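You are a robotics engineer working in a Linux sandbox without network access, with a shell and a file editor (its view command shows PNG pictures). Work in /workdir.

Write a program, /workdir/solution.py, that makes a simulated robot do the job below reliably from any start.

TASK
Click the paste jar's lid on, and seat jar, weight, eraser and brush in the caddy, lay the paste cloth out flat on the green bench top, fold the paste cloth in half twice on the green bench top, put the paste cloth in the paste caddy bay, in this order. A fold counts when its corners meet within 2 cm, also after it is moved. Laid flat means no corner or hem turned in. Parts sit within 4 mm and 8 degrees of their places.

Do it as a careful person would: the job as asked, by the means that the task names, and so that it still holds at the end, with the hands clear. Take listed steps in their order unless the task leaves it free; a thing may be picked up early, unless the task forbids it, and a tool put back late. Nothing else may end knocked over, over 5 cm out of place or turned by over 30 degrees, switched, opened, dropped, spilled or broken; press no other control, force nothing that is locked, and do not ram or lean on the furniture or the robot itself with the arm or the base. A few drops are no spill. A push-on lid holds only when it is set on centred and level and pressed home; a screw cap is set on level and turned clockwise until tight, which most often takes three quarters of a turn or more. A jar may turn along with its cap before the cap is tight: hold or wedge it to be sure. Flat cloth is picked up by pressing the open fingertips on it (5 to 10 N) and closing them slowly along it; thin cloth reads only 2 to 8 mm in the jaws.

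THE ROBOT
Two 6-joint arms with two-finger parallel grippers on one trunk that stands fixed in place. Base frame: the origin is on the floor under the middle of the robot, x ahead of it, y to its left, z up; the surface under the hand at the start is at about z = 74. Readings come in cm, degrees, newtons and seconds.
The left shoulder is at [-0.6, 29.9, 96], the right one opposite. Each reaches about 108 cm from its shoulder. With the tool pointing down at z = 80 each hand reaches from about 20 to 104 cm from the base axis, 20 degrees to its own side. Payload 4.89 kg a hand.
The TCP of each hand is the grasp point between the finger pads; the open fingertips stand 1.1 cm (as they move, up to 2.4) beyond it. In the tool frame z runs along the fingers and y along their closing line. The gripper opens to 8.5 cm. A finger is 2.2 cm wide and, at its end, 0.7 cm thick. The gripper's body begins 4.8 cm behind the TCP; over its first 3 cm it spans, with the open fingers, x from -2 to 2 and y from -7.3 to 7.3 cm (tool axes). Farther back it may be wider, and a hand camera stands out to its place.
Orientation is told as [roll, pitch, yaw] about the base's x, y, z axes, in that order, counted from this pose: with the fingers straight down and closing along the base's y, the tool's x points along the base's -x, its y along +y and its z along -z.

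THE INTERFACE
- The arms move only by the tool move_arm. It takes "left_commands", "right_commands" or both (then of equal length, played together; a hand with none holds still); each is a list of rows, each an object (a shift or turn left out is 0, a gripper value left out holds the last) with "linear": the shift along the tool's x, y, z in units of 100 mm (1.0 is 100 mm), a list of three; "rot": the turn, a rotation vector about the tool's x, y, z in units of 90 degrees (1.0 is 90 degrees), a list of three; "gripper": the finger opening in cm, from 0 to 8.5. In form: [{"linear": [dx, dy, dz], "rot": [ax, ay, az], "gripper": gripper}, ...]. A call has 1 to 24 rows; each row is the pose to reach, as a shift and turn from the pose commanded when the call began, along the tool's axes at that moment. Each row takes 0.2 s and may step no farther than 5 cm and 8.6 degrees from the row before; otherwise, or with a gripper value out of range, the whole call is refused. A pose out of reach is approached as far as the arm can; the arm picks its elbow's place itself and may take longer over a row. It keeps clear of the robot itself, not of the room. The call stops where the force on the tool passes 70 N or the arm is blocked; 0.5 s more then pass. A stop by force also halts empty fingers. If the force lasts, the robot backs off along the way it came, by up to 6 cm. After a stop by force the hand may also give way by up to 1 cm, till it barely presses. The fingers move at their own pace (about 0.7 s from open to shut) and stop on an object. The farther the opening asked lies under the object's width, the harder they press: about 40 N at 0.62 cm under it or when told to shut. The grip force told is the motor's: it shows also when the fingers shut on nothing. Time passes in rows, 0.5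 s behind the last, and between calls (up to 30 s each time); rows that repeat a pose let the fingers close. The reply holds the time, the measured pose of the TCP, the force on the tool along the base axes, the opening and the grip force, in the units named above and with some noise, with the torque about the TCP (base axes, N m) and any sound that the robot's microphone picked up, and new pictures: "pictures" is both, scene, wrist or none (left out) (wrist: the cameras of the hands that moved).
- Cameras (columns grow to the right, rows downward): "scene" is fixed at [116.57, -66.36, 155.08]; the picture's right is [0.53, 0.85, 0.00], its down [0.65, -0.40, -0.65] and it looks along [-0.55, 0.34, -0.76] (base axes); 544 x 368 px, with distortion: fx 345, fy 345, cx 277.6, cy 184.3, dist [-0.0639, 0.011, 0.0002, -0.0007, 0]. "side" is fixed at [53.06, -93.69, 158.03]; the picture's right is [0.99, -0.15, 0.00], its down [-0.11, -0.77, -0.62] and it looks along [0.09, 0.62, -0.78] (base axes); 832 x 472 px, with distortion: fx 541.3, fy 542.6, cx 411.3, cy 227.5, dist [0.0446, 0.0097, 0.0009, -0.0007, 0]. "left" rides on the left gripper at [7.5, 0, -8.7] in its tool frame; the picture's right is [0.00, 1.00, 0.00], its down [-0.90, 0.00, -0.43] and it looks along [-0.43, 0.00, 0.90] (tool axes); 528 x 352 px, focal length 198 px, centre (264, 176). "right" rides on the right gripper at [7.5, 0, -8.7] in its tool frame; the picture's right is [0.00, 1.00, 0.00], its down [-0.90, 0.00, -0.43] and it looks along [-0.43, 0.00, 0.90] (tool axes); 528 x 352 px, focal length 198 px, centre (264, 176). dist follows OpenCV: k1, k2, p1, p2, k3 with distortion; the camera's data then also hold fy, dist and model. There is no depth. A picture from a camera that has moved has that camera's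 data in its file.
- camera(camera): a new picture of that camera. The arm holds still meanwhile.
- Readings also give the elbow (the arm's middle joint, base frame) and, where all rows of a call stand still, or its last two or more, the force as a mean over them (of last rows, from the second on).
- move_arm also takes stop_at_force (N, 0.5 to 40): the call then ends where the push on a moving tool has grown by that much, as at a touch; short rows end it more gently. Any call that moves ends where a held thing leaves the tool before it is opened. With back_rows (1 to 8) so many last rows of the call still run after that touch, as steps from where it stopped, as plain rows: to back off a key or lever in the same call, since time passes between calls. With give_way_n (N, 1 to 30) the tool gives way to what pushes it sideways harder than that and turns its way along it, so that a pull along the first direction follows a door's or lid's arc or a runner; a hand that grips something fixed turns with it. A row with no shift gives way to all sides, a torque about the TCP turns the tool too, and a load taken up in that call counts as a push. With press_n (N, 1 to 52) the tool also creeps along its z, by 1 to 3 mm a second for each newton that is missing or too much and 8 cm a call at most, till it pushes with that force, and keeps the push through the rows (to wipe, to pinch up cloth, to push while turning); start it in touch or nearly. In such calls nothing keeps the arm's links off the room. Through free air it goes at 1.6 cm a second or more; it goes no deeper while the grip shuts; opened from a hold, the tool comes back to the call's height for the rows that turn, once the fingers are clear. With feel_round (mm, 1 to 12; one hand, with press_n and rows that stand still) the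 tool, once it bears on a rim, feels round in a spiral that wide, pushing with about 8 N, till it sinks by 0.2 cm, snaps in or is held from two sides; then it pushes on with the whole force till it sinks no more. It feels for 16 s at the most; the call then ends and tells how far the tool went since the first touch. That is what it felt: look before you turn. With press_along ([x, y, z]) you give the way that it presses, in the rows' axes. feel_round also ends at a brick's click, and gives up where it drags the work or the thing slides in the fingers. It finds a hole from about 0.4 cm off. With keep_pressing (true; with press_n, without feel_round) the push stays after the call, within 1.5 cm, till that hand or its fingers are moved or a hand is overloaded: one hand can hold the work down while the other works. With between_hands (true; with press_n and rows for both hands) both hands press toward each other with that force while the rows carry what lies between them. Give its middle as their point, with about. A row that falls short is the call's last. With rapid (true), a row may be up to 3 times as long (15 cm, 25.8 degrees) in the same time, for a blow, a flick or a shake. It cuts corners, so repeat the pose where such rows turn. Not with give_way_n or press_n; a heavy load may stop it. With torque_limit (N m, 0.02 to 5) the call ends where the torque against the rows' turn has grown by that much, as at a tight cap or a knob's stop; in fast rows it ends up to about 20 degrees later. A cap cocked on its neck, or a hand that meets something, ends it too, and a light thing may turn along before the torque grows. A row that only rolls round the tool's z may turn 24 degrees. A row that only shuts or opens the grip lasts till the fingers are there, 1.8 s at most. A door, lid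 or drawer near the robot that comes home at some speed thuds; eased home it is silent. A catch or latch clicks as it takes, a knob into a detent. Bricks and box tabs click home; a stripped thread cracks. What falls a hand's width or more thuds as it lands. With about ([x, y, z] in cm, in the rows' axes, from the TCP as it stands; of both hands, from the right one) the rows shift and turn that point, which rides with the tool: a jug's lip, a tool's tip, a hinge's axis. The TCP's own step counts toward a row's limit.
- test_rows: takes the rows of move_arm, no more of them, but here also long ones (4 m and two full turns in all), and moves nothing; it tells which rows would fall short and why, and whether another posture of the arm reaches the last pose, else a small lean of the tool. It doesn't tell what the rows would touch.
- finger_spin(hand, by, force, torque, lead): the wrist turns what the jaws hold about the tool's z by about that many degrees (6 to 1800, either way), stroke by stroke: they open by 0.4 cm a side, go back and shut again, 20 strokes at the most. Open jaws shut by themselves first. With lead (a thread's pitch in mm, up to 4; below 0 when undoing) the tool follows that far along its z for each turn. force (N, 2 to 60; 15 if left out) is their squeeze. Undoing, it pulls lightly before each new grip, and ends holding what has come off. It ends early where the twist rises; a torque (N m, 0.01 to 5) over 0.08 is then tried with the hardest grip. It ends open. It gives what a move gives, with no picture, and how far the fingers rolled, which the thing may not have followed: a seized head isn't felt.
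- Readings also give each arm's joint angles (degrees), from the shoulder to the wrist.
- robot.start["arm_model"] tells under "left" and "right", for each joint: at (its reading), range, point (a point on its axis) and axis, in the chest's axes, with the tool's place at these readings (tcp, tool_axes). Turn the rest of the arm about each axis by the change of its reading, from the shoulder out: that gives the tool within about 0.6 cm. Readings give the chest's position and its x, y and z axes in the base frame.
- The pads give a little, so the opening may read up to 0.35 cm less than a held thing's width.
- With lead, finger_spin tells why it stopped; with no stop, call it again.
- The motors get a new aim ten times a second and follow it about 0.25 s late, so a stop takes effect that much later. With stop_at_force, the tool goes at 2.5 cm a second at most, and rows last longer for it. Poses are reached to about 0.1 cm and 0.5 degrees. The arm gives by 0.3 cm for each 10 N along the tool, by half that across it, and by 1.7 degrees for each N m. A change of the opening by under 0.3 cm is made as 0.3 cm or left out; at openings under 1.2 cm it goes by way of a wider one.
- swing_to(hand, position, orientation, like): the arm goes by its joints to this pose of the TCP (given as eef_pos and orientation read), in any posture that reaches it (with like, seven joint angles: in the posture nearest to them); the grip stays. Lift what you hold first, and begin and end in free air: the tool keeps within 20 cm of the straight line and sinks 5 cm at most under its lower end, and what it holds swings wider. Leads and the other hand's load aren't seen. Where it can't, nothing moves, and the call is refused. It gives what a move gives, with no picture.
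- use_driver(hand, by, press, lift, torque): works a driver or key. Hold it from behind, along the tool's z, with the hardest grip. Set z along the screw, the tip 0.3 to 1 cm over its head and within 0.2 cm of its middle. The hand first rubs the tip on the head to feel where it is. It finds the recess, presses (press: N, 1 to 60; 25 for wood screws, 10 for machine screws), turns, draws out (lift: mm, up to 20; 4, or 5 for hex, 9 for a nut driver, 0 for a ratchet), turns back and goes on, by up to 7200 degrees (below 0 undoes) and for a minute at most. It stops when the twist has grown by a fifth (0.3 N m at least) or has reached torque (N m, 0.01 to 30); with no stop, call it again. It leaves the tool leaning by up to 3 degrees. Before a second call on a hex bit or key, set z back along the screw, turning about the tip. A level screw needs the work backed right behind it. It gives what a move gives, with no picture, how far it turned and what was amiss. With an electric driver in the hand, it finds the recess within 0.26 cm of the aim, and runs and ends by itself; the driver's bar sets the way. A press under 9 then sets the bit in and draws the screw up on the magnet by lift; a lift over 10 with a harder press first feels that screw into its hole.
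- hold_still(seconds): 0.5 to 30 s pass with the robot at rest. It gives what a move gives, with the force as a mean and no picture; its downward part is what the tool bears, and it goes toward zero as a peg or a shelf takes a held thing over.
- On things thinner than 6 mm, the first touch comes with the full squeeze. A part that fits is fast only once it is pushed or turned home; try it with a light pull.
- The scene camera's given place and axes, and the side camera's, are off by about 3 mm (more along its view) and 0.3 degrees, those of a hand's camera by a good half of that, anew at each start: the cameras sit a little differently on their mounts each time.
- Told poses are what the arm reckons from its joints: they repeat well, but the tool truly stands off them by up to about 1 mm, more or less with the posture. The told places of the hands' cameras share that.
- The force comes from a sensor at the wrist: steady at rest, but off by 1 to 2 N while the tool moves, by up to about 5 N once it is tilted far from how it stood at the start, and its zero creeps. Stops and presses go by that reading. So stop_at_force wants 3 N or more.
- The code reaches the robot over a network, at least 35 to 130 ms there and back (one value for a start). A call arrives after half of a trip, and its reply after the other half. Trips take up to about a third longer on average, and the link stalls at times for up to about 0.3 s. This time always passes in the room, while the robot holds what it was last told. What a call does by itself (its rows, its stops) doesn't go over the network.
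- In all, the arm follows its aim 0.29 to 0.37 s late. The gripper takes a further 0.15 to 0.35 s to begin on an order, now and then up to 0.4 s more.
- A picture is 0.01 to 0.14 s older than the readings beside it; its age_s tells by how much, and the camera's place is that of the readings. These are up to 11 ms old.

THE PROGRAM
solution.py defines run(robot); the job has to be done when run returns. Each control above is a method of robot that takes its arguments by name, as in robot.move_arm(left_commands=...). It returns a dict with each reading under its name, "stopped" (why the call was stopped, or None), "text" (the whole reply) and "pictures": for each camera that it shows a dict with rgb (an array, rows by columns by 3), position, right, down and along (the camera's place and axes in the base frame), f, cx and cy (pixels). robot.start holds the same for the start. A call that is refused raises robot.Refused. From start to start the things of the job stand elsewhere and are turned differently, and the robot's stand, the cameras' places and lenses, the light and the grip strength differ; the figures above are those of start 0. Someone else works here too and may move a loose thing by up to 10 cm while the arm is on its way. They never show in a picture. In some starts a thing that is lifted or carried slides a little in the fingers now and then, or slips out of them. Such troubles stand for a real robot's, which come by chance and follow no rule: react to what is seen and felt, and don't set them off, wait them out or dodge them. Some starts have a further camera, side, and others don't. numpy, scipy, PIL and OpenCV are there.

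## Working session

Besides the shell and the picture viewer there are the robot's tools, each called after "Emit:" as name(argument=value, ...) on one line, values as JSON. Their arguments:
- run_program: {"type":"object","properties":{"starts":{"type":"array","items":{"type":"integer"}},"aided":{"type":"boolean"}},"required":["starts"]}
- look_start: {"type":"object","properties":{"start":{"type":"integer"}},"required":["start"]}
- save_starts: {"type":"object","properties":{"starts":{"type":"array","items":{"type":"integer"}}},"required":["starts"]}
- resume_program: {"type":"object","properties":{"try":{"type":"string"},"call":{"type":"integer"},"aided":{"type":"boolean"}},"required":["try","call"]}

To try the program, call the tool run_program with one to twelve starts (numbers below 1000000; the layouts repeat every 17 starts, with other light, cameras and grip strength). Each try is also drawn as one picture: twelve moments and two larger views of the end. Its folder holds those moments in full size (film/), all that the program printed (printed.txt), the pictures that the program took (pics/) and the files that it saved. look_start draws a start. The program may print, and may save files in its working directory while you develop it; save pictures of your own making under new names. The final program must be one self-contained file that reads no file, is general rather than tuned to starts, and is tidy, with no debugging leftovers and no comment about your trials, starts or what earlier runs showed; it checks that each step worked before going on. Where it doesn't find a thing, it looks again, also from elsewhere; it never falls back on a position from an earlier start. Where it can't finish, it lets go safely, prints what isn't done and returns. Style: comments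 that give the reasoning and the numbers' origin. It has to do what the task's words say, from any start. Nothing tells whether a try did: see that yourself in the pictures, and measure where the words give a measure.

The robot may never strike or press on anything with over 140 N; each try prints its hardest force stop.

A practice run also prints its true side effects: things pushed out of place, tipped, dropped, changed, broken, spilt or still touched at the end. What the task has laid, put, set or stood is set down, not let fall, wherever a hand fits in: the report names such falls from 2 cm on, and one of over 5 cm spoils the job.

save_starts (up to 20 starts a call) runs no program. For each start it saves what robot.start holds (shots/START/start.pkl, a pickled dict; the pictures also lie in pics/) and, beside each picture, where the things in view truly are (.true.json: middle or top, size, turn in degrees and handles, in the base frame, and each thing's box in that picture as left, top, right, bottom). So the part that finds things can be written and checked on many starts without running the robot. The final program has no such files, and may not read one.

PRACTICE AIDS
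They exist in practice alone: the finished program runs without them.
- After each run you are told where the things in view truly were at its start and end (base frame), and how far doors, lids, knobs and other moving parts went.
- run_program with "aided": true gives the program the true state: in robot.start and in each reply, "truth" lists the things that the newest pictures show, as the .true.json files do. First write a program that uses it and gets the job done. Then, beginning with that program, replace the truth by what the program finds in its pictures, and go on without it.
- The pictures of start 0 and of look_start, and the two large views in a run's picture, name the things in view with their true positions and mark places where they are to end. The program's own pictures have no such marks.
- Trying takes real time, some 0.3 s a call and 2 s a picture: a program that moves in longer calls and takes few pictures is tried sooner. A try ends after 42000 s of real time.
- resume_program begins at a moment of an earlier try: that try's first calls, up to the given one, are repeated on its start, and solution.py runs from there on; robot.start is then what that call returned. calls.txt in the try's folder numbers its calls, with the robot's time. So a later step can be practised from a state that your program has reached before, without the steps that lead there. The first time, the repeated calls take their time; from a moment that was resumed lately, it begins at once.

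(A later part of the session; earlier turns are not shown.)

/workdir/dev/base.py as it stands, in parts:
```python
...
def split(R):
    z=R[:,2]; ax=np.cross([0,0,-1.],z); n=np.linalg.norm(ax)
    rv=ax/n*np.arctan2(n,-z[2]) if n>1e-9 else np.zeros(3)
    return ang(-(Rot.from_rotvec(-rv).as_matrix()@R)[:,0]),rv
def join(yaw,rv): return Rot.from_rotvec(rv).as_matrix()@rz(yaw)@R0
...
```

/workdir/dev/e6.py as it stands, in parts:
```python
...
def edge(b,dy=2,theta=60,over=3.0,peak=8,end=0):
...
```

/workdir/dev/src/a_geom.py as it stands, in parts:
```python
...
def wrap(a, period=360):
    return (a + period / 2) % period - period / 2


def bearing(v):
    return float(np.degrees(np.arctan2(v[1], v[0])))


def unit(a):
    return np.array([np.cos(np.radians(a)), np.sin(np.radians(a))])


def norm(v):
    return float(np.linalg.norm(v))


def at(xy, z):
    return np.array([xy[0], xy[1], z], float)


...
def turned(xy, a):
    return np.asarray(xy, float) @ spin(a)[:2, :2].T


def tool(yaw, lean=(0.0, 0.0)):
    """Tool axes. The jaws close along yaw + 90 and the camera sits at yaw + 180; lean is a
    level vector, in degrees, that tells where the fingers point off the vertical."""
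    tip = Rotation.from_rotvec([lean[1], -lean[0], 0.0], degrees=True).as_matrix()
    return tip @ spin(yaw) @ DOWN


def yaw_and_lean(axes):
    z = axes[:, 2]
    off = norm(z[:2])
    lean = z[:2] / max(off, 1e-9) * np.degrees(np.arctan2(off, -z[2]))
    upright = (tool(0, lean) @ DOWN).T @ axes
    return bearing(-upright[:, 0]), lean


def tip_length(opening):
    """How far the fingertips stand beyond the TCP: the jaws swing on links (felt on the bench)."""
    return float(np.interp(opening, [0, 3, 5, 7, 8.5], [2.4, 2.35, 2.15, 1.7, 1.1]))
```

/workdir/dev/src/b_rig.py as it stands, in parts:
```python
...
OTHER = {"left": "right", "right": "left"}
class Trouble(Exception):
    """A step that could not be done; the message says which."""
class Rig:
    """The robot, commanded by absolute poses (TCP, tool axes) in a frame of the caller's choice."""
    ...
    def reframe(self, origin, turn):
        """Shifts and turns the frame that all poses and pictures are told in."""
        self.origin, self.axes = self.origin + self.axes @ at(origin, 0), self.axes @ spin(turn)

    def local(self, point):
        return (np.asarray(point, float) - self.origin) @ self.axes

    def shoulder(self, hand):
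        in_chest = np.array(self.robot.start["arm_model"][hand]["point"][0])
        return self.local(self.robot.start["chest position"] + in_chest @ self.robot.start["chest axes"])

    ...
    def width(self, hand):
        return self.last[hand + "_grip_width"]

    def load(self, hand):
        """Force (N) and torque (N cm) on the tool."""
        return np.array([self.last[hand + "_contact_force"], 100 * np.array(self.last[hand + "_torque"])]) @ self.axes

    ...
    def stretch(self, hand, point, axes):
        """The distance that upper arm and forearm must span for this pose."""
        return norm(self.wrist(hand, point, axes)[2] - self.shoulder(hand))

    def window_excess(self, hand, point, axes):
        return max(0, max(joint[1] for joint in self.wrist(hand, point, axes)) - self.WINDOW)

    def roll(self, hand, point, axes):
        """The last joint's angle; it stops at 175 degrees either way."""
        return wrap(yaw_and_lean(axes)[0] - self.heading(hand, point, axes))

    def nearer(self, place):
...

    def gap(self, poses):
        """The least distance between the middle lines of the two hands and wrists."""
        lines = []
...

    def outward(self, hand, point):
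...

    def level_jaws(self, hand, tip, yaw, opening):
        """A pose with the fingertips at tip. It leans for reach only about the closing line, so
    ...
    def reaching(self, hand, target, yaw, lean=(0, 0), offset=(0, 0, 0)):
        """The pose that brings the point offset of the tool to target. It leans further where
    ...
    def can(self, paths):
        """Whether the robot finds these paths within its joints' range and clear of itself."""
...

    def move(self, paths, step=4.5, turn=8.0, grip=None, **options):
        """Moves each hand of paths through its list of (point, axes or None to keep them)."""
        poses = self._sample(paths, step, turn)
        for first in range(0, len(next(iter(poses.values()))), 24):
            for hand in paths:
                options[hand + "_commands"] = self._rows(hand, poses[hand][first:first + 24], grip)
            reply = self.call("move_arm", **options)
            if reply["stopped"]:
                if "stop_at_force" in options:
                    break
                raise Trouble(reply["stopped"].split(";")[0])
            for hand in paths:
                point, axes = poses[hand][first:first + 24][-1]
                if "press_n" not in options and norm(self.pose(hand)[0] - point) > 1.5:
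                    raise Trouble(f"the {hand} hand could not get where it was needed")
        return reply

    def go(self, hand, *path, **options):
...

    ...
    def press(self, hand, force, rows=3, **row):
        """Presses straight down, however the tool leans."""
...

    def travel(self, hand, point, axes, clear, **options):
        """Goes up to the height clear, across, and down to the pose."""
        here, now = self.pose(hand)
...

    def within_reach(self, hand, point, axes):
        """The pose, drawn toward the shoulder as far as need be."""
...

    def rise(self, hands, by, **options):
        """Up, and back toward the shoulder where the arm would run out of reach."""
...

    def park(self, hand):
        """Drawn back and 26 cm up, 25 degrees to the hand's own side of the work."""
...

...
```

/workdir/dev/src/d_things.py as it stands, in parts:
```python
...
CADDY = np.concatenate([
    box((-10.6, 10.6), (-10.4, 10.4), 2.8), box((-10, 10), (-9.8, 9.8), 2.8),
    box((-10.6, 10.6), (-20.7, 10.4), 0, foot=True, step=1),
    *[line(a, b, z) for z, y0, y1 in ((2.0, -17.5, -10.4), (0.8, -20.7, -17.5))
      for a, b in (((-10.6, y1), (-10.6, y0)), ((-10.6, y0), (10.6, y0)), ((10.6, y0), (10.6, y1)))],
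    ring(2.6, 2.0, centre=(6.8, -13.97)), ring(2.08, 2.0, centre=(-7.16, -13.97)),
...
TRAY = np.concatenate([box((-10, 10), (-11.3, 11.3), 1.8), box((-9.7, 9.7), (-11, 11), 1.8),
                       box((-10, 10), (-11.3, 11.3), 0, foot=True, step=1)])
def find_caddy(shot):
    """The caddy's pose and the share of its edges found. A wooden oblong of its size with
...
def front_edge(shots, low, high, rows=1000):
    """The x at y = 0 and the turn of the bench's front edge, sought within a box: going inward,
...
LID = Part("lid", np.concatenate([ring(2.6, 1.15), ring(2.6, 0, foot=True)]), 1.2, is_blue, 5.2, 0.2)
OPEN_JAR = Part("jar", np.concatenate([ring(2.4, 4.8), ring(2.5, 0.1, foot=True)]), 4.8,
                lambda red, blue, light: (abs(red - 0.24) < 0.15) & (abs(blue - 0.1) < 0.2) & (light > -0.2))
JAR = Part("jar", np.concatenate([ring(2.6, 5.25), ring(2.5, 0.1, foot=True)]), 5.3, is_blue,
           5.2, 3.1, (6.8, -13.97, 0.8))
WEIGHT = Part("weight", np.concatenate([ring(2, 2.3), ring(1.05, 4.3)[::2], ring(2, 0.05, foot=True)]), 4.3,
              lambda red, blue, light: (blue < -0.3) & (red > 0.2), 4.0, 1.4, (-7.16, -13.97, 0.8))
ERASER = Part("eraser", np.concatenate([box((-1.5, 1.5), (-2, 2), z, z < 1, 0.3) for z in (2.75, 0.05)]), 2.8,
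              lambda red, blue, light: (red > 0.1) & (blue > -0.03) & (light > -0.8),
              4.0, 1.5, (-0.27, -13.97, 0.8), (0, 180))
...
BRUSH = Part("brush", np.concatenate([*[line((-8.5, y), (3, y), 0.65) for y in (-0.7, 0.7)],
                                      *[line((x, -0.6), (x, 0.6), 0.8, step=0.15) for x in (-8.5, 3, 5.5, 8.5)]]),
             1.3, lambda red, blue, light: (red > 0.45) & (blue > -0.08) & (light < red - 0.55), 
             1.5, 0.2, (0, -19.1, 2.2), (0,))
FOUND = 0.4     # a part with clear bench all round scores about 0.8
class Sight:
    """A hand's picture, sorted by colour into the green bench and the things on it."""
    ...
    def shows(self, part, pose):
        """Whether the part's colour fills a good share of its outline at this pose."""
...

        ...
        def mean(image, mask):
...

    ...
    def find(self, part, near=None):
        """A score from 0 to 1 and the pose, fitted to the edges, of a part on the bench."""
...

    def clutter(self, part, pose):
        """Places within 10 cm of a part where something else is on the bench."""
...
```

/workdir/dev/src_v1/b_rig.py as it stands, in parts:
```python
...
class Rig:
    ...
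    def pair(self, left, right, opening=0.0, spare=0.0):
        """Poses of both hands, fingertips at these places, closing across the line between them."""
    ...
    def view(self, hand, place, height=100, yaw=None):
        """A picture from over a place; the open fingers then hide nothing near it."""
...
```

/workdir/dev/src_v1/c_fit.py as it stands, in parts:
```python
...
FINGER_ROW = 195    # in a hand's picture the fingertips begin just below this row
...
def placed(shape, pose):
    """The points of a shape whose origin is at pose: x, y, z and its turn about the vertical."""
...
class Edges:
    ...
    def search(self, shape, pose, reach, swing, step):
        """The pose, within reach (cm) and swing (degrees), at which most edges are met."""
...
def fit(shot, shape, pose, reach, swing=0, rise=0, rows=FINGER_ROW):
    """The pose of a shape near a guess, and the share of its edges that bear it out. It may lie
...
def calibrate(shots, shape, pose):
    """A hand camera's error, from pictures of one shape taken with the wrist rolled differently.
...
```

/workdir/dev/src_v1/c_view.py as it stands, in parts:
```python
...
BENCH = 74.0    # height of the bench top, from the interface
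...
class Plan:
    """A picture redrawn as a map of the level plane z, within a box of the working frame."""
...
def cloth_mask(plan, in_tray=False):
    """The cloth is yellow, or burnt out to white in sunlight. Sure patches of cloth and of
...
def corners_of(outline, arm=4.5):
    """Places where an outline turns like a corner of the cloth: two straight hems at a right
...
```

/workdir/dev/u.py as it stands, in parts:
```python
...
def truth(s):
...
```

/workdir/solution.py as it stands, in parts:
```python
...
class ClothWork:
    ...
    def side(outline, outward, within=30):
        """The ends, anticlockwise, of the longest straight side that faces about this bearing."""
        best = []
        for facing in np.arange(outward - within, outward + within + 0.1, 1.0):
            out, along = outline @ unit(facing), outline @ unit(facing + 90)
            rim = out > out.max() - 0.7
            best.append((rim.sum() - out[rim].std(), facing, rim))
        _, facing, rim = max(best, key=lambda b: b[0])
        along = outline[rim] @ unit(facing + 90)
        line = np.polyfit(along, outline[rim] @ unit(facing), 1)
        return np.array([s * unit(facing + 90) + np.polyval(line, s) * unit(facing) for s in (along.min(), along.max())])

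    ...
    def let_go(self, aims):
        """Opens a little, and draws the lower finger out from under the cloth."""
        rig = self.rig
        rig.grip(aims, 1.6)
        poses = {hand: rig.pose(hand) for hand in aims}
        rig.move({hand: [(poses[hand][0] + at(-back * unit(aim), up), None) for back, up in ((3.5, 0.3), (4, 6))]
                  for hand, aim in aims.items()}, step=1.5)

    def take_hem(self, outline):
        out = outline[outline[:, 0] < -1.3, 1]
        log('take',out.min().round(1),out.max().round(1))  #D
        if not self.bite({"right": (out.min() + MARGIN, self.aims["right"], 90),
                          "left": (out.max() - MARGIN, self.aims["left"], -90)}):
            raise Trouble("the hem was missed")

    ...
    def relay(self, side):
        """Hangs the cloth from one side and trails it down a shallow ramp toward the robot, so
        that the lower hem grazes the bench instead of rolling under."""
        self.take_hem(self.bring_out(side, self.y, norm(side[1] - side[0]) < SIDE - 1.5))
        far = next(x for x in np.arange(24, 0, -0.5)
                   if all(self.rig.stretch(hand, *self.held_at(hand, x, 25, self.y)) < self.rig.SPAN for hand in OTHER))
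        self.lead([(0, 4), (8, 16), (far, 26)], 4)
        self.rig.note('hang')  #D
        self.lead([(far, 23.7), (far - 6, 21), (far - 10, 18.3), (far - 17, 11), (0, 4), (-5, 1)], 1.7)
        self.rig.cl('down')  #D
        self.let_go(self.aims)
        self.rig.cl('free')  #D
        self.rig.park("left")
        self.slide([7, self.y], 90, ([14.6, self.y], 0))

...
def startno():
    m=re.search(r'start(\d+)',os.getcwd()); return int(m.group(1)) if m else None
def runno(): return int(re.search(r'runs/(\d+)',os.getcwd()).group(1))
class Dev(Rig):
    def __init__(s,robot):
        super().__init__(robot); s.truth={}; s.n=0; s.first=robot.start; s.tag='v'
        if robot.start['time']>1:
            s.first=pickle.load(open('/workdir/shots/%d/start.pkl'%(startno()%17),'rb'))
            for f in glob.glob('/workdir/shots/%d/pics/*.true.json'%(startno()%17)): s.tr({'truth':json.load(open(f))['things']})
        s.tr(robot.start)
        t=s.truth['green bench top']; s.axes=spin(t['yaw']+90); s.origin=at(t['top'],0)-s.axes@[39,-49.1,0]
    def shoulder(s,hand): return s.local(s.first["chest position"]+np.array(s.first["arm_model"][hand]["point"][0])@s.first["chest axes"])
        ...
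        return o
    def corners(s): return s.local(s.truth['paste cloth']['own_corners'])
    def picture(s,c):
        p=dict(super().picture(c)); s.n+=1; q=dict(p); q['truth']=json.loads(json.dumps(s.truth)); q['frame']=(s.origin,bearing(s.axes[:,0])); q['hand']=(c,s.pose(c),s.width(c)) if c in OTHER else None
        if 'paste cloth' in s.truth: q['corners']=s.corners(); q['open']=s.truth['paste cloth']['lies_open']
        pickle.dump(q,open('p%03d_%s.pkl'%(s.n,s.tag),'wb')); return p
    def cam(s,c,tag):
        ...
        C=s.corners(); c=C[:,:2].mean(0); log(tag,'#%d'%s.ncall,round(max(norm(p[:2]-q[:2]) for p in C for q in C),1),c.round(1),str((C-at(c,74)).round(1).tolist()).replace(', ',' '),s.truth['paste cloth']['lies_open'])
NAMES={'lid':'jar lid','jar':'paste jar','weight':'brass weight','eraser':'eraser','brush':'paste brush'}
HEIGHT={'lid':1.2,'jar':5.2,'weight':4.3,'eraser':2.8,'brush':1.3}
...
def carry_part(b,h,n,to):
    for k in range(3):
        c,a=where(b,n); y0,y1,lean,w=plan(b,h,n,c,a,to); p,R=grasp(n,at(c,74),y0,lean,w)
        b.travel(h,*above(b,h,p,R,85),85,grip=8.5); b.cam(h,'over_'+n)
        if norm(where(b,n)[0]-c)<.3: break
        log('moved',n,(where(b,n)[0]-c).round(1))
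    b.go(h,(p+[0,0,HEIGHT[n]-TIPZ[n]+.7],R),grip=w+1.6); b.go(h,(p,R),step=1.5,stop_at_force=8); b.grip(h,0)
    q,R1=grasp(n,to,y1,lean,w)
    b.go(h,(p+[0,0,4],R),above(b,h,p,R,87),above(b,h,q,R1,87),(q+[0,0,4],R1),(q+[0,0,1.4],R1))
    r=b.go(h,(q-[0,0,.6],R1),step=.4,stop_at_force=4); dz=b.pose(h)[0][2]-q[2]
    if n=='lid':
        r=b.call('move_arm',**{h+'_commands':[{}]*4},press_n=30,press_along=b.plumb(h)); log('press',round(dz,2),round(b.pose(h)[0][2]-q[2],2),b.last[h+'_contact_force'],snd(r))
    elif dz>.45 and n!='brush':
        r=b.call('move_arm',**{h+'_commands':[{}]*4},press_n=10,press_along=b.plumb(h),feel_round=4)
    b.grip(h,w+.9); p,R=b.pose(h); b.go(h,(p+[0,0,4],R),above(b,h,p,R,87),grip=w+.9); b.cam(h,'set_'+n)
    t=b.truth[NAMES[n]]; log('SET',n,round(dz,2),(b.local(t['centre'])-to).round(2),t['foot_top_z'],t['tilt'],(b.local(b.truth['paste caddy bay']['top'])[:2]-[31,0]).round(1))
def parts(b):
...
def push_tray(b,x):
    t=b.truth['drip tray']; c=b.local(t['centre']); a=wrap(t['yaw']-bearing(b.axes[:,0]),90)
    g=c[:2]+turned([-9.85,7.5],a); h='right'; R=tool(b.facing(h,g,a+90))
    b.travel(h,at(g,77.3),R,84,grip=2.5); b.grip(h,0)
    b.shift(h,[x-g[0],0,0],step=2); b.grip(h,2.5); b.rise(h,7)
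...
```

```bash
cd /workdir; cat > dev/src/d_parts.py <<'E'
# ---------------------------------------------------------------- the parts

CARRY = 87      # TCP height at which the foot of the held jar passes over all that stands about


@dataclass
class Hold:
    """How a part sits in the jaws."""
    part: Part
    yaw: float      # of the tool, from the part's own turn
    lean: float     # about the closing line, and kept throughout so that the part stays upright
    width: float
    turn: float     # how the part is to be turned at its goal

    def on(self, pose):
        """The tool's pose for a pose of the part. The pads' point 0.6 cm behind the tips is on the
        part's axis, and their lower corner, 1.1 cm aside, is at the height part.tips."""
        yaw = pose[3] + self.yaw
        axes = tool(yaw, self.lean * unit(yaw))
        height = self.part.tips + 1.1 * abs(axes[2, 0]) - 0.6 * axes[2, 2]
        return pose[:3] + [0, 0, height] - (tip_length(self.width) - 0.6) * axes[:, 2], axes

    def finger_room(self, pose, clutter):
        """The least distance from the opened fingers, 2.5 cm out with their links, to clutter."""
        off = np.abs(turned(clutter - pose[:2], -pose[3] - self.yaw)) - [1.1, self.width / 2 + 2.5]
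        return np.linalg.norm(np.maximum(off, 0), axis=1).min(initial=9)


class PartsWork:
    """Closing the jar and seating the parts, with the hand whose shoulder is nearer."""

    def __init__(self, rig, caddy):
        self.rig, self.caddy = rig, caddy
        self.hand = rig.nearer(self.seat_of(JAR))
        self.held = None    # the hold, and the pose that the part was taken from

    def seat_of(self, part):
        return np.array([*placed(np.array([part.seat]), self.caddy)[0], self.caddy[3]])

    def look(self, pose, distance, axes=None):
        return self.rig.look(self.hand, pose[:3] + [0, 0, 1.5], distance, axes, None if self.held else 8.5)

    # -- finding

    def seek(self, part):
        """Looks along the bench's front, then from over the part until two looks agree."""
        self.rig.tag='seek_'+part.name  #D
        for yaw in (0, 50, -50):
            views = (Sight(self.look(np.array([12, y, BENCH]), 36, tool(yaw))).find(part) for y in (-8, -36))
            score, pose = max(views, key=lambda view: view[0])
            for _ in range(3):
                if score < FOUND:
                    break
                self.rig.tag='over_'+part.name  #D
                before, sight = pose, Sight(self.look(pose, 28))
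                score, pose = sight.find(part)
                if score >= FOUND and norm(pose[:2] - before[:2]) < 1.2:
                    return pose, sight
            log('seek again',part.name,round(score,2))  #D
        raise Trouble(f"the {part.name} was not found")

    def measure(self, part, pose, axes):
        """A last, close look, with the tool turned as it will be at the part: what error the
        camera has left is then the same at the part and at its goal."""
        self.rig.tag='close_'+part.name  #D
        score, seen = Sight(self.look(pose, 27 if part is BRUSH else 20, axes)).find(part, pose)
        self.rig.err(part.name,seen,score)  #D
        if score < FOUND or norm(seen[:2] - pose[:2]) > 1:
            raise Trouble(f"the {part.name} has been moved")
        return seen

    def measure_caddy(self, part, axes):
        self.rig.tag='caddy_'+part.name  #D
        for _ in range(3):
            pose, share = fit(self.look(self.seat_of(part), 21, axes), CADDY, self.caddy, 1.2, 3)
            self.rig.err('caddy',pose,share)  #D
            if share > 0.5:
                self.caddy = pose
                return
            self.caddy = find_caddy(self.look(self.caddy, 45))[0]
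        raise Trouble("the caddy was not found again")

    # -- handling

    def choose_hold(self, part, pose, goal, clutter):
        """The hold with the least lean that reaches both places, given room for the fingers. The
        eraser may be taken by its narrow sides too, though that is tight between its neighbours."""
        rig, hand, options = self.rig, self.hand, []
        grips = [(yaw, part.width, 0) for yaw in range(0, 360, 180 if part.turns else 15)]
        grips += [(yaw, 3.0, 12) for yaw in (90, 270) if part is ERASER]
        for yaw, width, cost in grips:
            for turn in part.turns or [rig.outward(hand, goal) - goal[3] - yaw]:
                for lean in range(-30, 31, 3):
                    hold = Hold(part, yaw, lean, width, turn)
                    ends = [hold.on(pose + [0, 0, 4, 0]), hold.on(goal + [0, 0, 4, turn])]
                    rolls = [abs(rig.roll(hand, *end)) for end in ends]
                    if max(rolls) < 168 and all(rig.stretch(hand, *end) < rig.SPAN for end in ends):
                        options.append((cost + abs(lean) + 0.03 * sum(rolls) + 4 * rig.window_excess(hand, *ends[0])
                                        + 25 * max(0, 1 - hold.finger_room(pose, clutter)), hold))
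        if not options:
            raise Trouble(f"the {part.name} is out of reach")
        return min(options, key=lambda option: option[0])[1]

    def over(self, hold, pose, by):
        """Goes across at the carrying height, and down to a little over a pose of the part."""
        point, axes = hold.on(pose)
        self.rig.go(self.hand, *[self.rig.within_reach(self.hand, at(p, CARRY), a) for p, a in (self.rig.pose(self.hand), (point, axes))],
                    (point + [0, 0, max(by, 4)], axes), (point + [0, 0, by], axes),
                    grip=None if self.held else hold.width + 1.6)

    def take(self, hold, pose):
        rig, hand, part = self.rig, self.hand, hold.part
        self.over(hold, pose, part.height - part.tips + 0.7)
        rig.go(hand, hold.on(pose), step=1.5, stop_at_force=8)
        if norm(rig.pose(hand)[0] - hold.on(pose)[0]) > 0.4:
            raise Trouble(f"something is in the way at the {part.name}")
        rig.grip(hand, 0)
        log('took',part.name,rig.width(hand),'hold',round(hold.yaw+pose[3]),hold.lean,round(hold.turn))  #D
        if abs(rig.width(hand) - hold.width) > 0.45:
            raise Trouble(f"the {part.name} was missed")
        self.held = hold, pose
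        rig.shift(hand, [0, 0, 4], step=2)

    def pick(self, part, goal):
        pose, sight = self.seek(part)
        hold = self.choose_hold(part, pose, goal, sight.clutter(part, pose))
        self.take(hold, self.measure(part, pose, hold.on(pose)[1]))
        return hold

    def lower(self, hold, goal, play=0.5, tries=8):
        """Lowers the part till it bears, and tells whether it is within play of the goal's height.
        The pockets leave under 1 mm, so it may land on a rim: the torque then shows on which
        side, and it is tried 1 mm to the other. Sliding it there would drag the caddy along."""
        rig, hand = self.rig, self.hand
        point, axes = hold.on(goal)
        to_foot = goal[:3] - point
        self.over(hold, goal, 1.7)
        for _ in range(tries):
            free = rig.load(hand)
            rig.go(hand, (point - [0, 0, 0.6], axes), step=0.3, stop_at_force=4)
            rig.press(hand, 7)
            high = rig.pose(hand)[0][2] - point[2]
            force, torque = rig.load(hand) - free
            torque -= np.cross(to_foot, force)
            side = np.array([-torque[1], torque[0]])
            log('  touch',round(high,2),force.round(1),(side/max(force[2],1)).round(1),rig.offset(hold.part.name))  #D
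            if high < play:
                return high > -0.7
            point[:2] -= 0.1 * side / max(norm(side), 1e-6)
            rig.go(hand, (rig.pose(hand)[0] + [0, 0, 0.5], axes), (point + [0, 0, high + 0.5], axes))
        return False

    def release(self):
        """Opens by no more than the neighbours in the caddy allow, and goes straight up."""
        rig, hand = self.rig, self.hand
        rig.grip(hand, min(8.5, max(rig.width(hand), self.held[0].width if self.held else 0) + 0.9))
        self.held = None
        rig.rise(hand, 5)

    def put_back(self):
        """Sets down, by touch, whatever is still held where it was taken from."""
        if self.held and self.rig.width(self.hand) > 0.5:
            hold, pose = self.held
            self.over(hold, pose, 2.5)
            self.rig.go(self.hand, hold.on(pose - [0, 0, 1, 0]), step=0.4, stop_at_force=4)
        self.release()

    # -- the steps

    def close_jar(self):
        """The lid is home when it snaps. The pads slip on it at about 35 N, so a stiffer one gets
        its last push from the shut fingertips. 4.05 cm is its lower rim's height on the jar."""
        rig, hand, snaps = self.rig, self.hand, self.rig.snaps
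        jar = self.seek(OPEN_JAR)[0]
        hold = self.pick(LID, jar + [0, 0, 4.05, 0])
        for _ in range(3):
            jar = self.measure(OPEN_JAR, jar, hold.on(jar + [0, 0, 0, hold.turn])[1])
            goal = jar + [0, 0, 4.05, hold.turn]
            self.lower(hold, goal, 0.55, 5)
            rig.press(hand, 30, 4)
            log('  pressed',round(rig.pose(hand)[0][2]-hold.on(goal)[0][2],2),rig.snaps-snaps)  #D
            self.release()
            if rig.snaps == snaps:
                axes = hold.on(goal)[1]
                rig.go(hand, (at(jar, BENCH + JAR.height + 1) - tip_length(0) * axes[:, 2], axes), grip=0)
                rig.shift(hand, [0, 0, -1.5], step=0.4, stop_at_force=4)
                rig.press(hand, 50, 6)
                rig.st(hand,'  pushed')  #D
                rig.rise(hand, 5)
            if rig.snaps > snaps:
                return
            self.take(hold, goal)
        raise Trouble("the lid does not snap on")

    def seat(self, part):
        hold = self.pick(part, self.seat_of(part))
        for _ in range(3):
            self.measure_caddy(part, hold.on(self.seat_of(part) + [0, 0, 0, hold.turn])[1])
            goal = self.seat_of(part) + [0, 0, 0, hold.turn]
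            if not self.lower(hold, goal):
                break
            self.release()
            self.rig.tag='set_'+part.name  #D
            shot = self.look(goal, 27, hold.on(goal)[1])
            log('SET',part.name,self.rig.offset(part.name))  #D
            if not Sight(shot).shows(part, goal):
                break
            # The pockets fix the other parts' places, but the brush can lie anywhere along its forks.
            seen = fit(shot, part.shape, goal, 2)[0] if part is BRUSH else goal
            if part is BRUSH: self.rig.err('brush',seen,0)  #D
            if norm(seen[:2] - goal[:2]) < 0.25:
                return
            origin = self.origin
            self.take(hold, seen)
            self.held = hold, origin
        raise Trouble(f"the {part.name} did not go into its place")


E
python - <<'E'
s=open('/workdir/dev/src/d_parts.py').read()
s=s.replace("        self.held = None    # the hold, and the pose that the part was taken from\n","        self.held = None        # the hold on the part in the jaws\n        self.origin = None      # where on the bench that part was found\n")
s=s.replace("        self.held = hold, pose\n","        self.held = hold\n")
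s=s.replace("        self.take(hold, self.measure(part, pose, hold.on(pose)[1]))\n","        self.origin = self.measure(part, pose, hold.on(pose)[1])\n        self.take(hold, self.origin)\n")
s=s.replace("self.held[0].width if self.held","self.held.width if self.held")
s=s.replace("""            hold, pose = self.held
            self.over(hold, pose, 2.5)
            self.rig.go(self.hand, hold.on(pose - [0, 0, 1, 0]), step=0.4, stop_at_force=4)
""","""            self.over(self.held, self.origin, 2.5)
            self.rig.go(self.hand, self.held.on(self.origin - [0, 0, 1, 0]), step=0.4, stop_at_force=4)
""")
s=s.replace("""            origin = self.origin
            self.take(hold, seen)
            self.held = hold, origin
""","""            self.take(hold, seen)
""")
open('/workdir/dev/src/d_parts.py','w').write(s)
E
cat > dev/src/e_cloth.py <<'E'
# ---------------------------------------------------------------- the cloth

SIDE = 25.0         # the cloth's edge, measured
OVERHANG = 2.3      # enough for the pads, and little enough that a hem doesn't droop
MARGIN = 1.5        # from a corner to the middle of the 2.2 cm wide finger
SLANT = 60          # of the fingers from the vertical, so that one of them gets under a hem
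TUG = 0.55          # how far the lower finger takes a hem along as it is drawn out
ROLLS = {"right": 90, "left": -90}      # these put each hand's camera on its outer side


def straight_side(outline, outward, within=30):
    """The ends, anticlockwise, of the longest straight side that faces about this bearing."""
    def rim(facing):
        out = outline @ unit(facing)
        return outline[out > out.max() - 0.7]

    facing = max(np.arange(outward - within, outward + within + 0.1), key=lambda a: len(rim(a)) - np.std(rim(a) @ unit(a)))
    out, along = turned(rim(facing), -facing).T
    ends = np.array([along.min(), along.max()])
    return turned(np.stack([np.polyval(np.polyfit(along, out, 1), ends), ends], -1), facing)


def length(side):
    return norm(side[1] - side[0])


def lacking(outline):
    """How far the outline stays, at the worst, inside the flat cloth's square that fits it best."""
    points = np.float32(outline)
    centre, _, angle = cv2.minAreaRect(points)
    corners = [centre + turned([SIDE / 2, SIDE / 2], angle + a) for a in range(0, 360, 90)]
    rim = [a + s * (b - a) for a, b in zip(corners, np.roll(corners, 1, 0)) for s in np.arange(0, 1, 0.1)]
    return -min(cv2.pointPolygonTest(points, tuple(p), True) for p in rim)


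def extent(outline):
    """The shorter and the longer side of the smallest oblong around an outline."""
    return np.sort(cv2.minAreaRect(np.float32(outline))[1])


def slanted(tip, aim, roll, slant=SLANT):
    """The pose with shut fingertips at tip, pointing along the bearing aim. At a roll of 90 or
    -90 the jaws close in an upright plane."""
    axes = tool(aim + roll, slant * unit(aim))
    return tip - tip_length(0) * axes[:, 2], axes


def at_edge(y, aim):
    """Where the fingertips go to take an overhang at y: the pads' nearer corner just short of
    the bench, their middle at the cloth's height."""
    return at([-1.1 * abs(unit(aim)[1]), y + unit(aim)[1]], BENCH + 0.3)


class ClothWork:
    """Flattening, folding and stowing. A hem is slid out over the bench's front edge and taken
    with one finger under it and one on top: unlike a pinch, that leaves no ridge and keeps the
    layers as they lie. The right hand does all that needs only one."""

    def __init__(self, rig):
        self.rig = rig
        self.caddy = self.tray = self.tray_home = None
        self.y = None                   # the middle of the stretch of bench that is worked on
        self.aims, self.tips = {}, {}   # of the hands that hold a hem, as they took it

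    # -- seeing

    def outline(self, around, distance=36, in_tray=False):
        """The cloth's outline, from a picture taken over it. It is sought along the bench if it
        isn't where it is expected."""
        self.rig.park("left")
        places = [np.array(place, float) for place in (around, (14, -35), (32, -35), (14, -65), (14, -5), (32, -5))]
        for place in places:
            for _ in range(3):
                self.shot = self.rig.look("right", at(place, BENCH), distance, tool(0))
                plan = Plan(self.shot, (max(-6, place[0] - 24), place[1] - 30), place + [20, 30], BENCH + (0.6 if in_tray else 0.2))
                mask = cloth_mask(plan, in_tray)
                if mask.sum() < 50 * plan.scale ** 2:
                    break
                outline = plan.outline(mask)
                middle = (outline.min(0) + outline.max(0)) / 2
                if norm(middle - place) < 6:
                    return outline
                place = middle
        raise Trouble("the cloth was not found")

    def lower_corner(self, hand):
        """The corner of the lying half, seen past the fingers that hold the other half."""
        way = 1 if hand == "left" else -1
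        expected = np.array([4.5, self.y + way * SIDE / 2])
        plan = Plan(self.rig.picture(hand), expected - [6, 7], expected + [8, 7], BENCH + 0.2)
        mask = cloth_mask(plan)
        corners = corners_of(plan.outline(mask), 2.2) if mask.any() else []
        return next(((point, wrap(diagonal + way * 45)) for flaw, point, diagonal in corners
                     if flaw < 1.2 and abs(wrap(diagonal + way * 45)) < 15), None)

    # -- the tray

    def shift_tray(self, to_x, cloth):
        """Takes the tray by its front wall, as far from the cloth as can be, and slides it."""
        rig = self.rig
        spots = [self.tray[:2] + turned([-9.85, y], self.tray[3]) for y in (7.5, 0, -7.5)]
        spot = max(spots, key=lambda spot: min(5, -cv2.pointPolygonTest(np.float32(cloth), tuple(spot), True)))
        shift = np.array([to_x - self.tray[0], 0, 0])
        hand = "right"
        yaw = rig.facing(hand, spot, self.tray[3] + 90)
        rig.travel(hand, *rig.level_jaws(hand, at(spot, BENCH + 2.6), yaw, 2.5), 84, grip=2.5)
        rig.shift(hand, [0, 0, -1.7], step=1, stop_at_force=6)
        rig.grip(hand, 0)
        rig.st(hand,'tray')  #D
        if 0.1 < rig.width(hand) < 0.8:
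            rig.shift(hand, shift, step=2)
        rig.grip(hand, 2.5)
        rig.rise(hand, 7)

    def measure_tray(self, near):
        for distance, yaw in ((36, 0), (30, 40), (30, -40)):
            shot = self.rig.look("right", at(near, BENCH), distance, tool(yaw))
            pose, share = fit(shot, TRAY, np.array([*near[:2], BENCH, 0]), 8, 12, rows=1000)
            self.rig.err('tray',pose,share)  #D
            if share > 0.35:
                self.tray = pose
                return
        raise Trouble("the tray was not found")

    def move_tray(self, to_x, cloth):
        for _ in range(4):
            if abs(self.tray[0] - to_x) < 1:
                return
            self.shift_tray(to_x, cloth)
            self.measure_tray([(self.tray[0] + to_x) / 2, self.tray[1]])
        raise Trouble("the tray does not move")

    def make_room(self, caddy):
        """The spread cloth needs 28 cm from the edge. Beside the tray there is that much; where
        the left hand doesn't get there, the tray is pushed back and the place before it is used."""
        rig, self.caddy = self.rig, caddy
        rig.tag='tray'  #D
        cloth = self.outline(caddy[:2] + [0, -35], in_tray=True)
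        self.measure_tray(cloth.mean(0))
        if self.tray_home is None:
            self.tray_home = self.tray
        self.y = self.tray_home[1] - 11.3 - SIDE / 2 - 2.5
        if rig.stretch("left", *slanted(at([24, self.y + SIDE / 2], BENCH + 25), 0, ROLLS["left"])) > rig.SPAN:
            self.y = caddy[1] - 20.7 - SIDE / 2 - 2
            self.move_tray(40.5, cloth)
        log('station',round(self.y,1))  #D

    def return_tray(self):
        if self.tray_home is not None and self.tray is not self.tray_home:
            self.rig.park("left")
            self.measure_tray(self.tray)
            self.move_tray(self.tray_home[0], self.caddy[None, :2])

    # -- opening the heap

    def pinches(self, outline):
        """Places and closing lines for a pinch, the best first: 4 cm in from what looks like a
        corner, else in the heap's middle. The jaws must not come down on or astride a wall."""
        walls = np.concatenate([placed(TRAY, self.tray), placed(CADDY[:80], self.caddy)])[:, :2]
        corners = sorted(corners_of(outline), key=lambda corner: corner[0] + 0.02 * corner[1][0])
        options = [(point + 4 * unit(diagonal - 18), diagonal - 18) for _, point, diagonal in corners]
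        options += [(outline.mean(0), line_of) for line_of in (90, 45, 0)]
        return [(place, line_of) for place, line_of in options if place[0] > 3 and
                (np.abs(turned(walls - place, -line_of)) - [3.3, 1.2]).max(1).min() > 0]

    def pinch(self, place, line_of):
        """Presses the tips, 5 cm apart, on the cloth and shuts them. Returns the hand and its
        yaw, or None where it got nothing."""
        rig = self.rig
        options = []
        for hand in OTHER:
            for yaw in (line_of + 90, line_of - 90):
                pose = rig.level_jaws(hand, at(place, BENCH + 3), yaw, 5)
                hung = rig.reaching(hand, at([-7, self.y], 112), yaw - line_of - 40)
                rolls = abs(rig.roll(hand, *pose)), abs(rig.roll(hand, *hung))
                lean = norm(yaw_and_lean(pose[1])[1])
                options.append((lean + 0.03 * sum(rolls) + 100 * (max(rolls) > 165), hand, yaw, pose))
        _, hand, yaw, pose = min(options, key=lambda option: option[0])
        rig.park(OTHER[hand])
        rig.travel(hand, *pose, 85, grip=5)
        rig.shift(hand, [0, 0, -3.5], step=1, stop_at_force=4)
        rig.press(hand, 8, 2, gripper=0)
        rig.rise(hand, 3)
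        rig.st(hand,'pinch %s'%place.round(1))  #D
        if rig.width(hand) > 0.1:
            return hand, yaw
        rig.grip(hand, 5)

    def drag(self, outline, choice):
        """Hangs the cloth from a corner, out beyond the edge, and draws it up over the edge, which
        combs it open. It hangs 40 degrees askew so that one hem after the other is drawn straight."""
        rig, pinches = self.rig, self.pinches(outline)
        if not pinches:
            raise Trouble("no place to pinch the cloth")
        place, line_of = pinches[choice % len(pinches)]
        pinched = self.pinch(place, line_of)
        if pinched:
            hand, yaw = pinched
            askew, y = yaw - line_of - 40, self.y - 1
            rig.go(hand, rig.reaching(hand, at(place, 95), yaw), rig.reaching(hand, at(place - [6, 0], 112), yaw),
                   rig.reaching(hand, at([-7, y], 112), askew))
            rig.go(hand, *[rig.reaching(hand, at([x, y], BENCH + up), askew) for x, up in ((-7, 5), (2, 4), (24, 3.8))], step=3)
            rig.grip(hand, 3)
            rig.rise(hand, 5)
        return bool(pinched)

    # -- sliding

    def slide(self, place, line_of, *stations):
        """Presses the open fingertips, set along a line, on the cloth and leads them through
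        each (place, turn). The pads hold the cloth better than the bench does."""
        rig, turn = self.rig, stations[-1][1]
        yaw = rig.facing("right", place, line_of + 90 + turn / 2) - turn / 2
        rig.travel("right", at(place, BENCH + 3.2), tool(yaw), BENCH + 9, grip=8.5)
        rig.shift("right", [0, 0, -3], step=1, stop_at_force=3.5)
        height = rig.pose("right")[0][2]
        rig.go("right", *[(at(to, height), tool(yaw + turn)) for to, turn in stations], step=1.2, turn=4, press_n=4)
        rig.rise("right", 6)

    def present(self, side, y, depth, askew=0, dip=False):
        """Slides a side out over the edge, its middle to y, pressing depth behind it. Turned
        askew, only one end stands out. With dip it goes 6 cm farther first: hanging, a turned-in
        corner falls open. The cloth follows the fingers' turn by 95 percent."""
        along = bearing(side[1] - side[0])
        turn = wrap(-90 + askew - along) / 0.95
        to = np.array([length(side) / 2 * abs(unit(askew)[1]) - OVERHANG, y]) + depth * unit(askew)
        self.slide(side.mean(0) + depth * unit(along + 90), along, *[([2.6, y], turn)] * dip, (to, turn))

    def bring_out(self, side, y, depth, askew=0, dip=False):
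        """Presents a side until it lies as wanted, and returns the outline and the side."""
        for _ in range(4):
            self.present(side, y, depth, askew, dip)
            self.rig.tag='out'  #D
            outline = self.outline([1.2 * depth, y], 36 if depth > 7 else 28)
            side, dip = straight_side(outline, 180 + askew, 20), False
            self.rig.cl('out %s'%side.round(1).tolist())  #D
            ends = side[:, 0] if askew == 0 else side[:, 0].min()
            if np.abs(ends + OVERHANG).max() < 0.6:
                return outline, side
        raise Trouble("the cloth does not slide as it should")

    # -- holding a hem

    def bite(self, ys, rolls):
        """Shuts each hand on the overhang at its y. Thin cloth reads 0.15 cm, empty jaws 0."""
        rig, poses = self.rig, {}
        self.tips = {hand: at_edge(y, self.aims[hand]) for hand, y in ys.items()}
        for hand, tip in self.tips.items():
            point, axes = poses[hand] = slanted(tip, self.aims[hand], rolls[hand])
            rig.travel(hand, point - at(4 * unit(self.aims[hand]), 0), axes, BENCH + 12, grip=6)
        rig.move({hand: [pose] for hand, pose in poses.items()}, step=2)
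        rig.grip(ys, 0)
        log('bite',[(h[0],self.aims[h],rig.load(h)[0].round().tolist(),rig.width(h)) for h in ys])  #D
        if min(rig.width(hand) for hand in ys) < 0.1:
            self.let_go()
            raise Trouble("the hem was missed")

    def let_go(self):
        """Opens a little, and draws the lower finger out from under the cloth."""
        rig = self.rig
        rig.grip(self.aims, 1.6)
        rig.move({hand: [(rig.pose(hand)[0] + at(-back * unit(aim), up), None) for back, up in ((3.5, 0.3), (4, 6))]
                  for hand, aim in self.aims.items()}, step=1.5)

    def held_at(self, x, height, y=None, turn=0):
        """The poses that bring the middle between the two hands' fingertips to x, y and height."""
        middle = np.mean(list(self.tips.values()), 0)[:2]
        to = np.array([x, middle[1] if y is None else y])
        return {hand: slanted(at(to + turned(tip[:2] - middle, turn), BENCH + height), self.aims[hand], ROLLS[hand])
                for hand, tip in self.tips.items()}

    def paths(self, profile, **place):
        return {hand: [self.held_at(x, height, **place)[hand] for x, height in profile] for hand in OTHER}

    def take_hem(self, side, dip=False):
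        """Takes a side by both ends. Where the right shoulder stands close, the hands point askew
        to keep the wrists off the robot and off each other: the least aims that do are used."""
        rig = self.rig
        outline, side = self.bring_out(side, self.y, 9.5, dip=dip)
        out = outline[outline[:, 0] < -0.7, 1]
        ys = {"right": out.min() + MARGIN, "left": out.max() - MARGIN}
        for right in range(0, -60, -5):
            for left in (0.5 * right, right, right - 10):
                self.aims = {"right": right, "left": left}
                self.tips = {hand: at_edge(y, self.aims[hand]) for hand, y in ys.items()}
                if rig.gap(self.held_at(0, 0)) > 12.5 and rig.stretch("right", *self.held_at(-5, 10)["right"]) > 15:
                    ok=rig.can(self.paths([(-6, 12), (-8, 3), (0, 0.3), (10, 10), (-6, 26), (-6, 15)])); log('  aims',self.aims,ok or rig.why[:260])  #D
                    if rig.can(self.paths([(-6, 12), (-8, 3), (0, 0.3), (10, 10), (-6, 26), (-6, 15)])):
                        self.bite(ys, ROLLS)
                        return side
        raise Trouble("the two hands cannot get at the hem")

    # -- the steps

    def relay(self, side):
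        """Hangs the cloth from one side and trails it down a shallow ramp toward the robot, so
        that the lower hem grazes the bench instead of rolling under. The ramp starts at 23.7 cm,
        just over the hanging length."""
        rig = self.rig
        self.take_hem(side, dip=length(side) < SIDE - 1.5)
        far = next(x for x in np.arange(25, 0, -0.5)
                   if all(rig.stretch(hand, *pose) < rig.SPAN for hand, pose in self.held_at(x, 25).items()))
        log('far',far)  #D
        rig.move(self.paths([(1, 4), (9, 16), (far, 26)]), step=4)
        rig.move(self.paths([(far, 23.7), (far - 6, 21), (far - 10, 18.3), (far - 17, 11), (min(1, far - 22), 4), (-4, 1)]), step=1.7)
        self.let_go()
        rig.park("left")
        self.slide([8, self.y], 90, ([16.5, self.y], 0))

    def flatten(self):
        """Opens the cloth until its outline is the full square, well inside the bench top."""
        rig, misses = self.rig, 0
        place = self.tray[:2]
        for _ in range(12):
            rig.tag='laid'  #D
            outline = self.outline(place, in_tray=place[0] > 25)
            place, area = outline.mean(0), cv2.contourArea(np.float32(outline)) / SIDE ** 2
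            sides = [straight_side(outline, facing, 22) for facing in (180, -135, 135, -90, 90)]
            side = max(zip(sides, (0, 0, 0.7, 1, 1)), key=lambda pair: min(length(pair[0]), SIDE - 0.5) - pair[1])[0]
            rig.cl('LAID area %.2f lack %.1f sides %s'%(area,lacking(outline),[round(length(s),1) for s in sides]))  #D
            if lacking(outline) < 1 and outline[:, 0].min() > 1.1:
                return outline
            if lacking(outline) < 1:
                self.slide(place - [4, 0], 90, (place + [-2.3 - outline[:, 0].min(), 0], 0))
            elif area > 0.7 and length(side) > 19:
                self.relay(side)
                place = [14, self.y]
            elif self.drag(outline, misses // 2):
                place, misses = [12, self.y], 0
            else:
                misses += 1
        raise Trouble("the cloth does not come flat")

    def lay_half(self):
        """Lifts the held cloth clear, lets it hang before the edge and draws half of it up onto
        the bench. Returns the middle and the turn of the hem that then lies there."""
        rig = self.rig
        for _ in range(3):
            rig.move(self.paths([(2, 8), (-2, 17), (-5, 26), (-5, 19)]), step=3.5)
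            rig.move(self.paths([(7, 18), (16, 14), (17.5, 10.5), (13, 7)]), step=1.7)
            corners = {}
            for stop in ((10, 5.3), (7.5, 4.2)):
                rig.move(self.paths([stop]), step=1.7)
                rig.tag='half'  #D
                corners = {hand: corners.get(hand) or self.lower_corner(hand) for hand in OTHER}
                rig.cl('half %s'%[c and (c[0].round(1).tolist(),round(c[1])) for c in corners.values()])  #D
                if all(corners.values()):
                    hem = corners["left"][0] - corners["right"][0]
                    if abs(norm(hem) - SIDE) < 1.2:
                        return corners["left"][0] - hem / 2, bearing(hem) - 90
                    break
        raise Trouble("the lower half does not lie straight")

    def fold_under(self, outline):
        """The first fold: the held hem comes back over the lower one, so that the cloth needn't
        turn over in the fingers."""
        rig = self.rig
        hem = self.take_hem(straight_side(outline, 180))
        in_hand = np.mean(list(self.tips.values()), 0)[:2] - hem.mean(0)
        slope = wrap(bearing(hem[0] - hem[1]) - 90)
        middle, turn = self.lay_half()
        x, y = middle + in_hand + TUG * unit(np.mean(list(self.aims.values())))
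        rig.move(self.paths([(x + 1.5, 2.6), (x, 1.7)], y=y, turn=turn - slope), step=1)
        rig.note('down')  #D
        self.let_go()
        rig.tag='fold1'  #D
        outline = self.outline([10, self.y], 30)
        rig.cl('FOLD1 %s'%extent(outline).round(1))  #D
        if np.any(np.abs(extent(outline) - [SIDE / 2, SIDE]) > [1.2, 1.7]):
            raise Trouble("the first fold is out of true")
        return outline

    def rolling(self, left, right):
        """The right hand's way from the strip's right end over to its left. It rolls by half a
        turn with the cloth; the bend takes up 1.1 cm, so it goes that much farther."""
        along = (left - right) / norm(left - right)
        aim = bearing(along) - 90
        start = at_edge(right[1] + MARGIN, aim)[:2]
        end = start + (2 * ((left + right) / 2 - start) @ along + 1.1) * along + TUG * unit(aim)
        return aim, [slanted(at(start + share * (end - start), BENCH + height), aim, roll) for share, height, roll in (
            (0, 0.3, -90), (0.03, 3, -80), (0.25, 7.5, -45), (0.5, 9.5, 0), (0.7, 7.5, 45), (0.87, 4.3, 78), (1, 2.1, 90))]

    def fold_over(self, outline):
        """The second fold: the two right corners are taken and rolled over onto the left ones.
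        The strip lies 15 degrees askew, so that only they overhang, and as far to the left as the
        arm needs to keep clear of the robot."""
        rig, askew = self.rig, -15
        for y in np.arange(self.y, 0, 3):
            right = np.array([-OVERHANG, y - SIDE / 2])
            aim, way = self.rolling(right + SIDE * unit(90 + askew), right)
            back = way[0][0] - at(6 * unit(aim), 0) - [0, 1.5, 0]
            if rig.can({"right": [(back + [0, 0, 10], way[0][1]), (back, way[0][1]), *way]}):
                break
            log('  strip',y,rig.why[:200])  #D
        left, right = self.bring_out(straight_side(outline, 180), y, 5.5, askew)[1]
        aim, way = self.rolling(left, right)
        self.aims = {"right": aim}
        self.bite({"right": right[1] + MARGIN}, {"right": -90})
        rig.go("right", *way[1:], step=1.4)
        rig.note('arcend')  #D
        self.let_go()
        rig.tag='fold2'  #D
        outline = self.outline([9, y + 6], 26)
        rig.report('FOLD2 %s'%extent(outline).round(1))  #D
        if extent(outline)[1] > SIDE / 2 + 2:
            raise Trouble("the second fold is out of true")
        return outline

    def stow(self, outline):
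        """The packet is taken where its four corners lie, so that they cannot part, and trailed
        into the bay from its far side, 0.8 cm over the bench."""
        rig, bay = self.rig, self.caddy[:2]
        side = straight_side(outline, 170, 35)
        stack = self.bring_out(side, side[:, 1].mean(), 5, 15)[1][0]
        rig.report('OVER %s'%stack.round(1))  #D
        hand = rig.nearer(bay)
        rig.park(OTHER[hand])
        self.aims = {hand: 0}
        self.bite({hand: stack[1] - MARGIN}, ROLLS)

        def way(origin, steps):
            return [slanted(at(origin + [x, 0], BENCH + height), 0, ROLLS[hand], slant) for x, height, slant in steps]

        over_bay = bay + [0, 3.5]
        rig.go(hand, *way(self.tips[hand][:2], [(1, 4, 55), (5, 12, 45), (10, 20, 40)]), step=2)
        rig.go(hand, *way(over_bay, [(6, 20, 40)]), step=3.5)
        rig.go(hand, *way(over_bay, [(6, 13.8, 40), (3, 10.8, 40), (-2, 5.8, 40), (-3.5, 3, 40)]), step=1.5)
        rig.grip(hand, 2.2)
        point = rig.pose(hand)[0]
        rig.go(hand, (point + [-2.5, 0, 1], None), (point + [-3, 0, 7], None), step=1.5)
        rig.tag='bay'  #D
        plan = Plan(rig.look(hand, at(bay, BENCH), 30), bay - 13, bay + 13, BENCH + 1.2)
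        mask = cloth_mask(plan)
        rig.report('BAY %s'%(extent(plan.outline(mask)).round(1) if mask.any() else None))  #D
        if not mask.any() or np.abs(plan.outline(mask) - bay).max() > 10.3 or extent(plan.outline(mask))[1] > SIDE / 2 + 2.5:
            raise Trouble("the cloth does not lie folded in the bay")

    def put_down(self):
        """Lays whatever is still held on the bench, and takes both hands away."""
        rig = self.rig
        holding = {hand: rig.pose(hand) for hand in OTHER if 0.1 < rig.width(hand) < 1.3}
        if holding:
            middle = np.mean([point for point, _ in holding.values()], 0)
            stops = [at(middle, max(middle[2], 90)), at([15, self.y], max(middle[2], 90)), at([8, self.y], BENCH + 7)]
            rig.move({hand: [rig.within_reach(hand, point + stop - middle, axes) for stop in stops]
                      for hand, (point, axes) in holding.items()}, step=3)
        rig.grip(OTHER, 3)
        rig.rise([hand for hand in OTHER if rig.pose(hand)[0][2] < 88] or "right", 8)
        rig.park("left")

    def fold_and_stow(self):
        self.stow(self.fold_over(self.fold_under(self.flatten())))


E
cat > dev/src/f_run.py <<'E'
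# ---------------------------------------------------------------- the job

def survey(rig):
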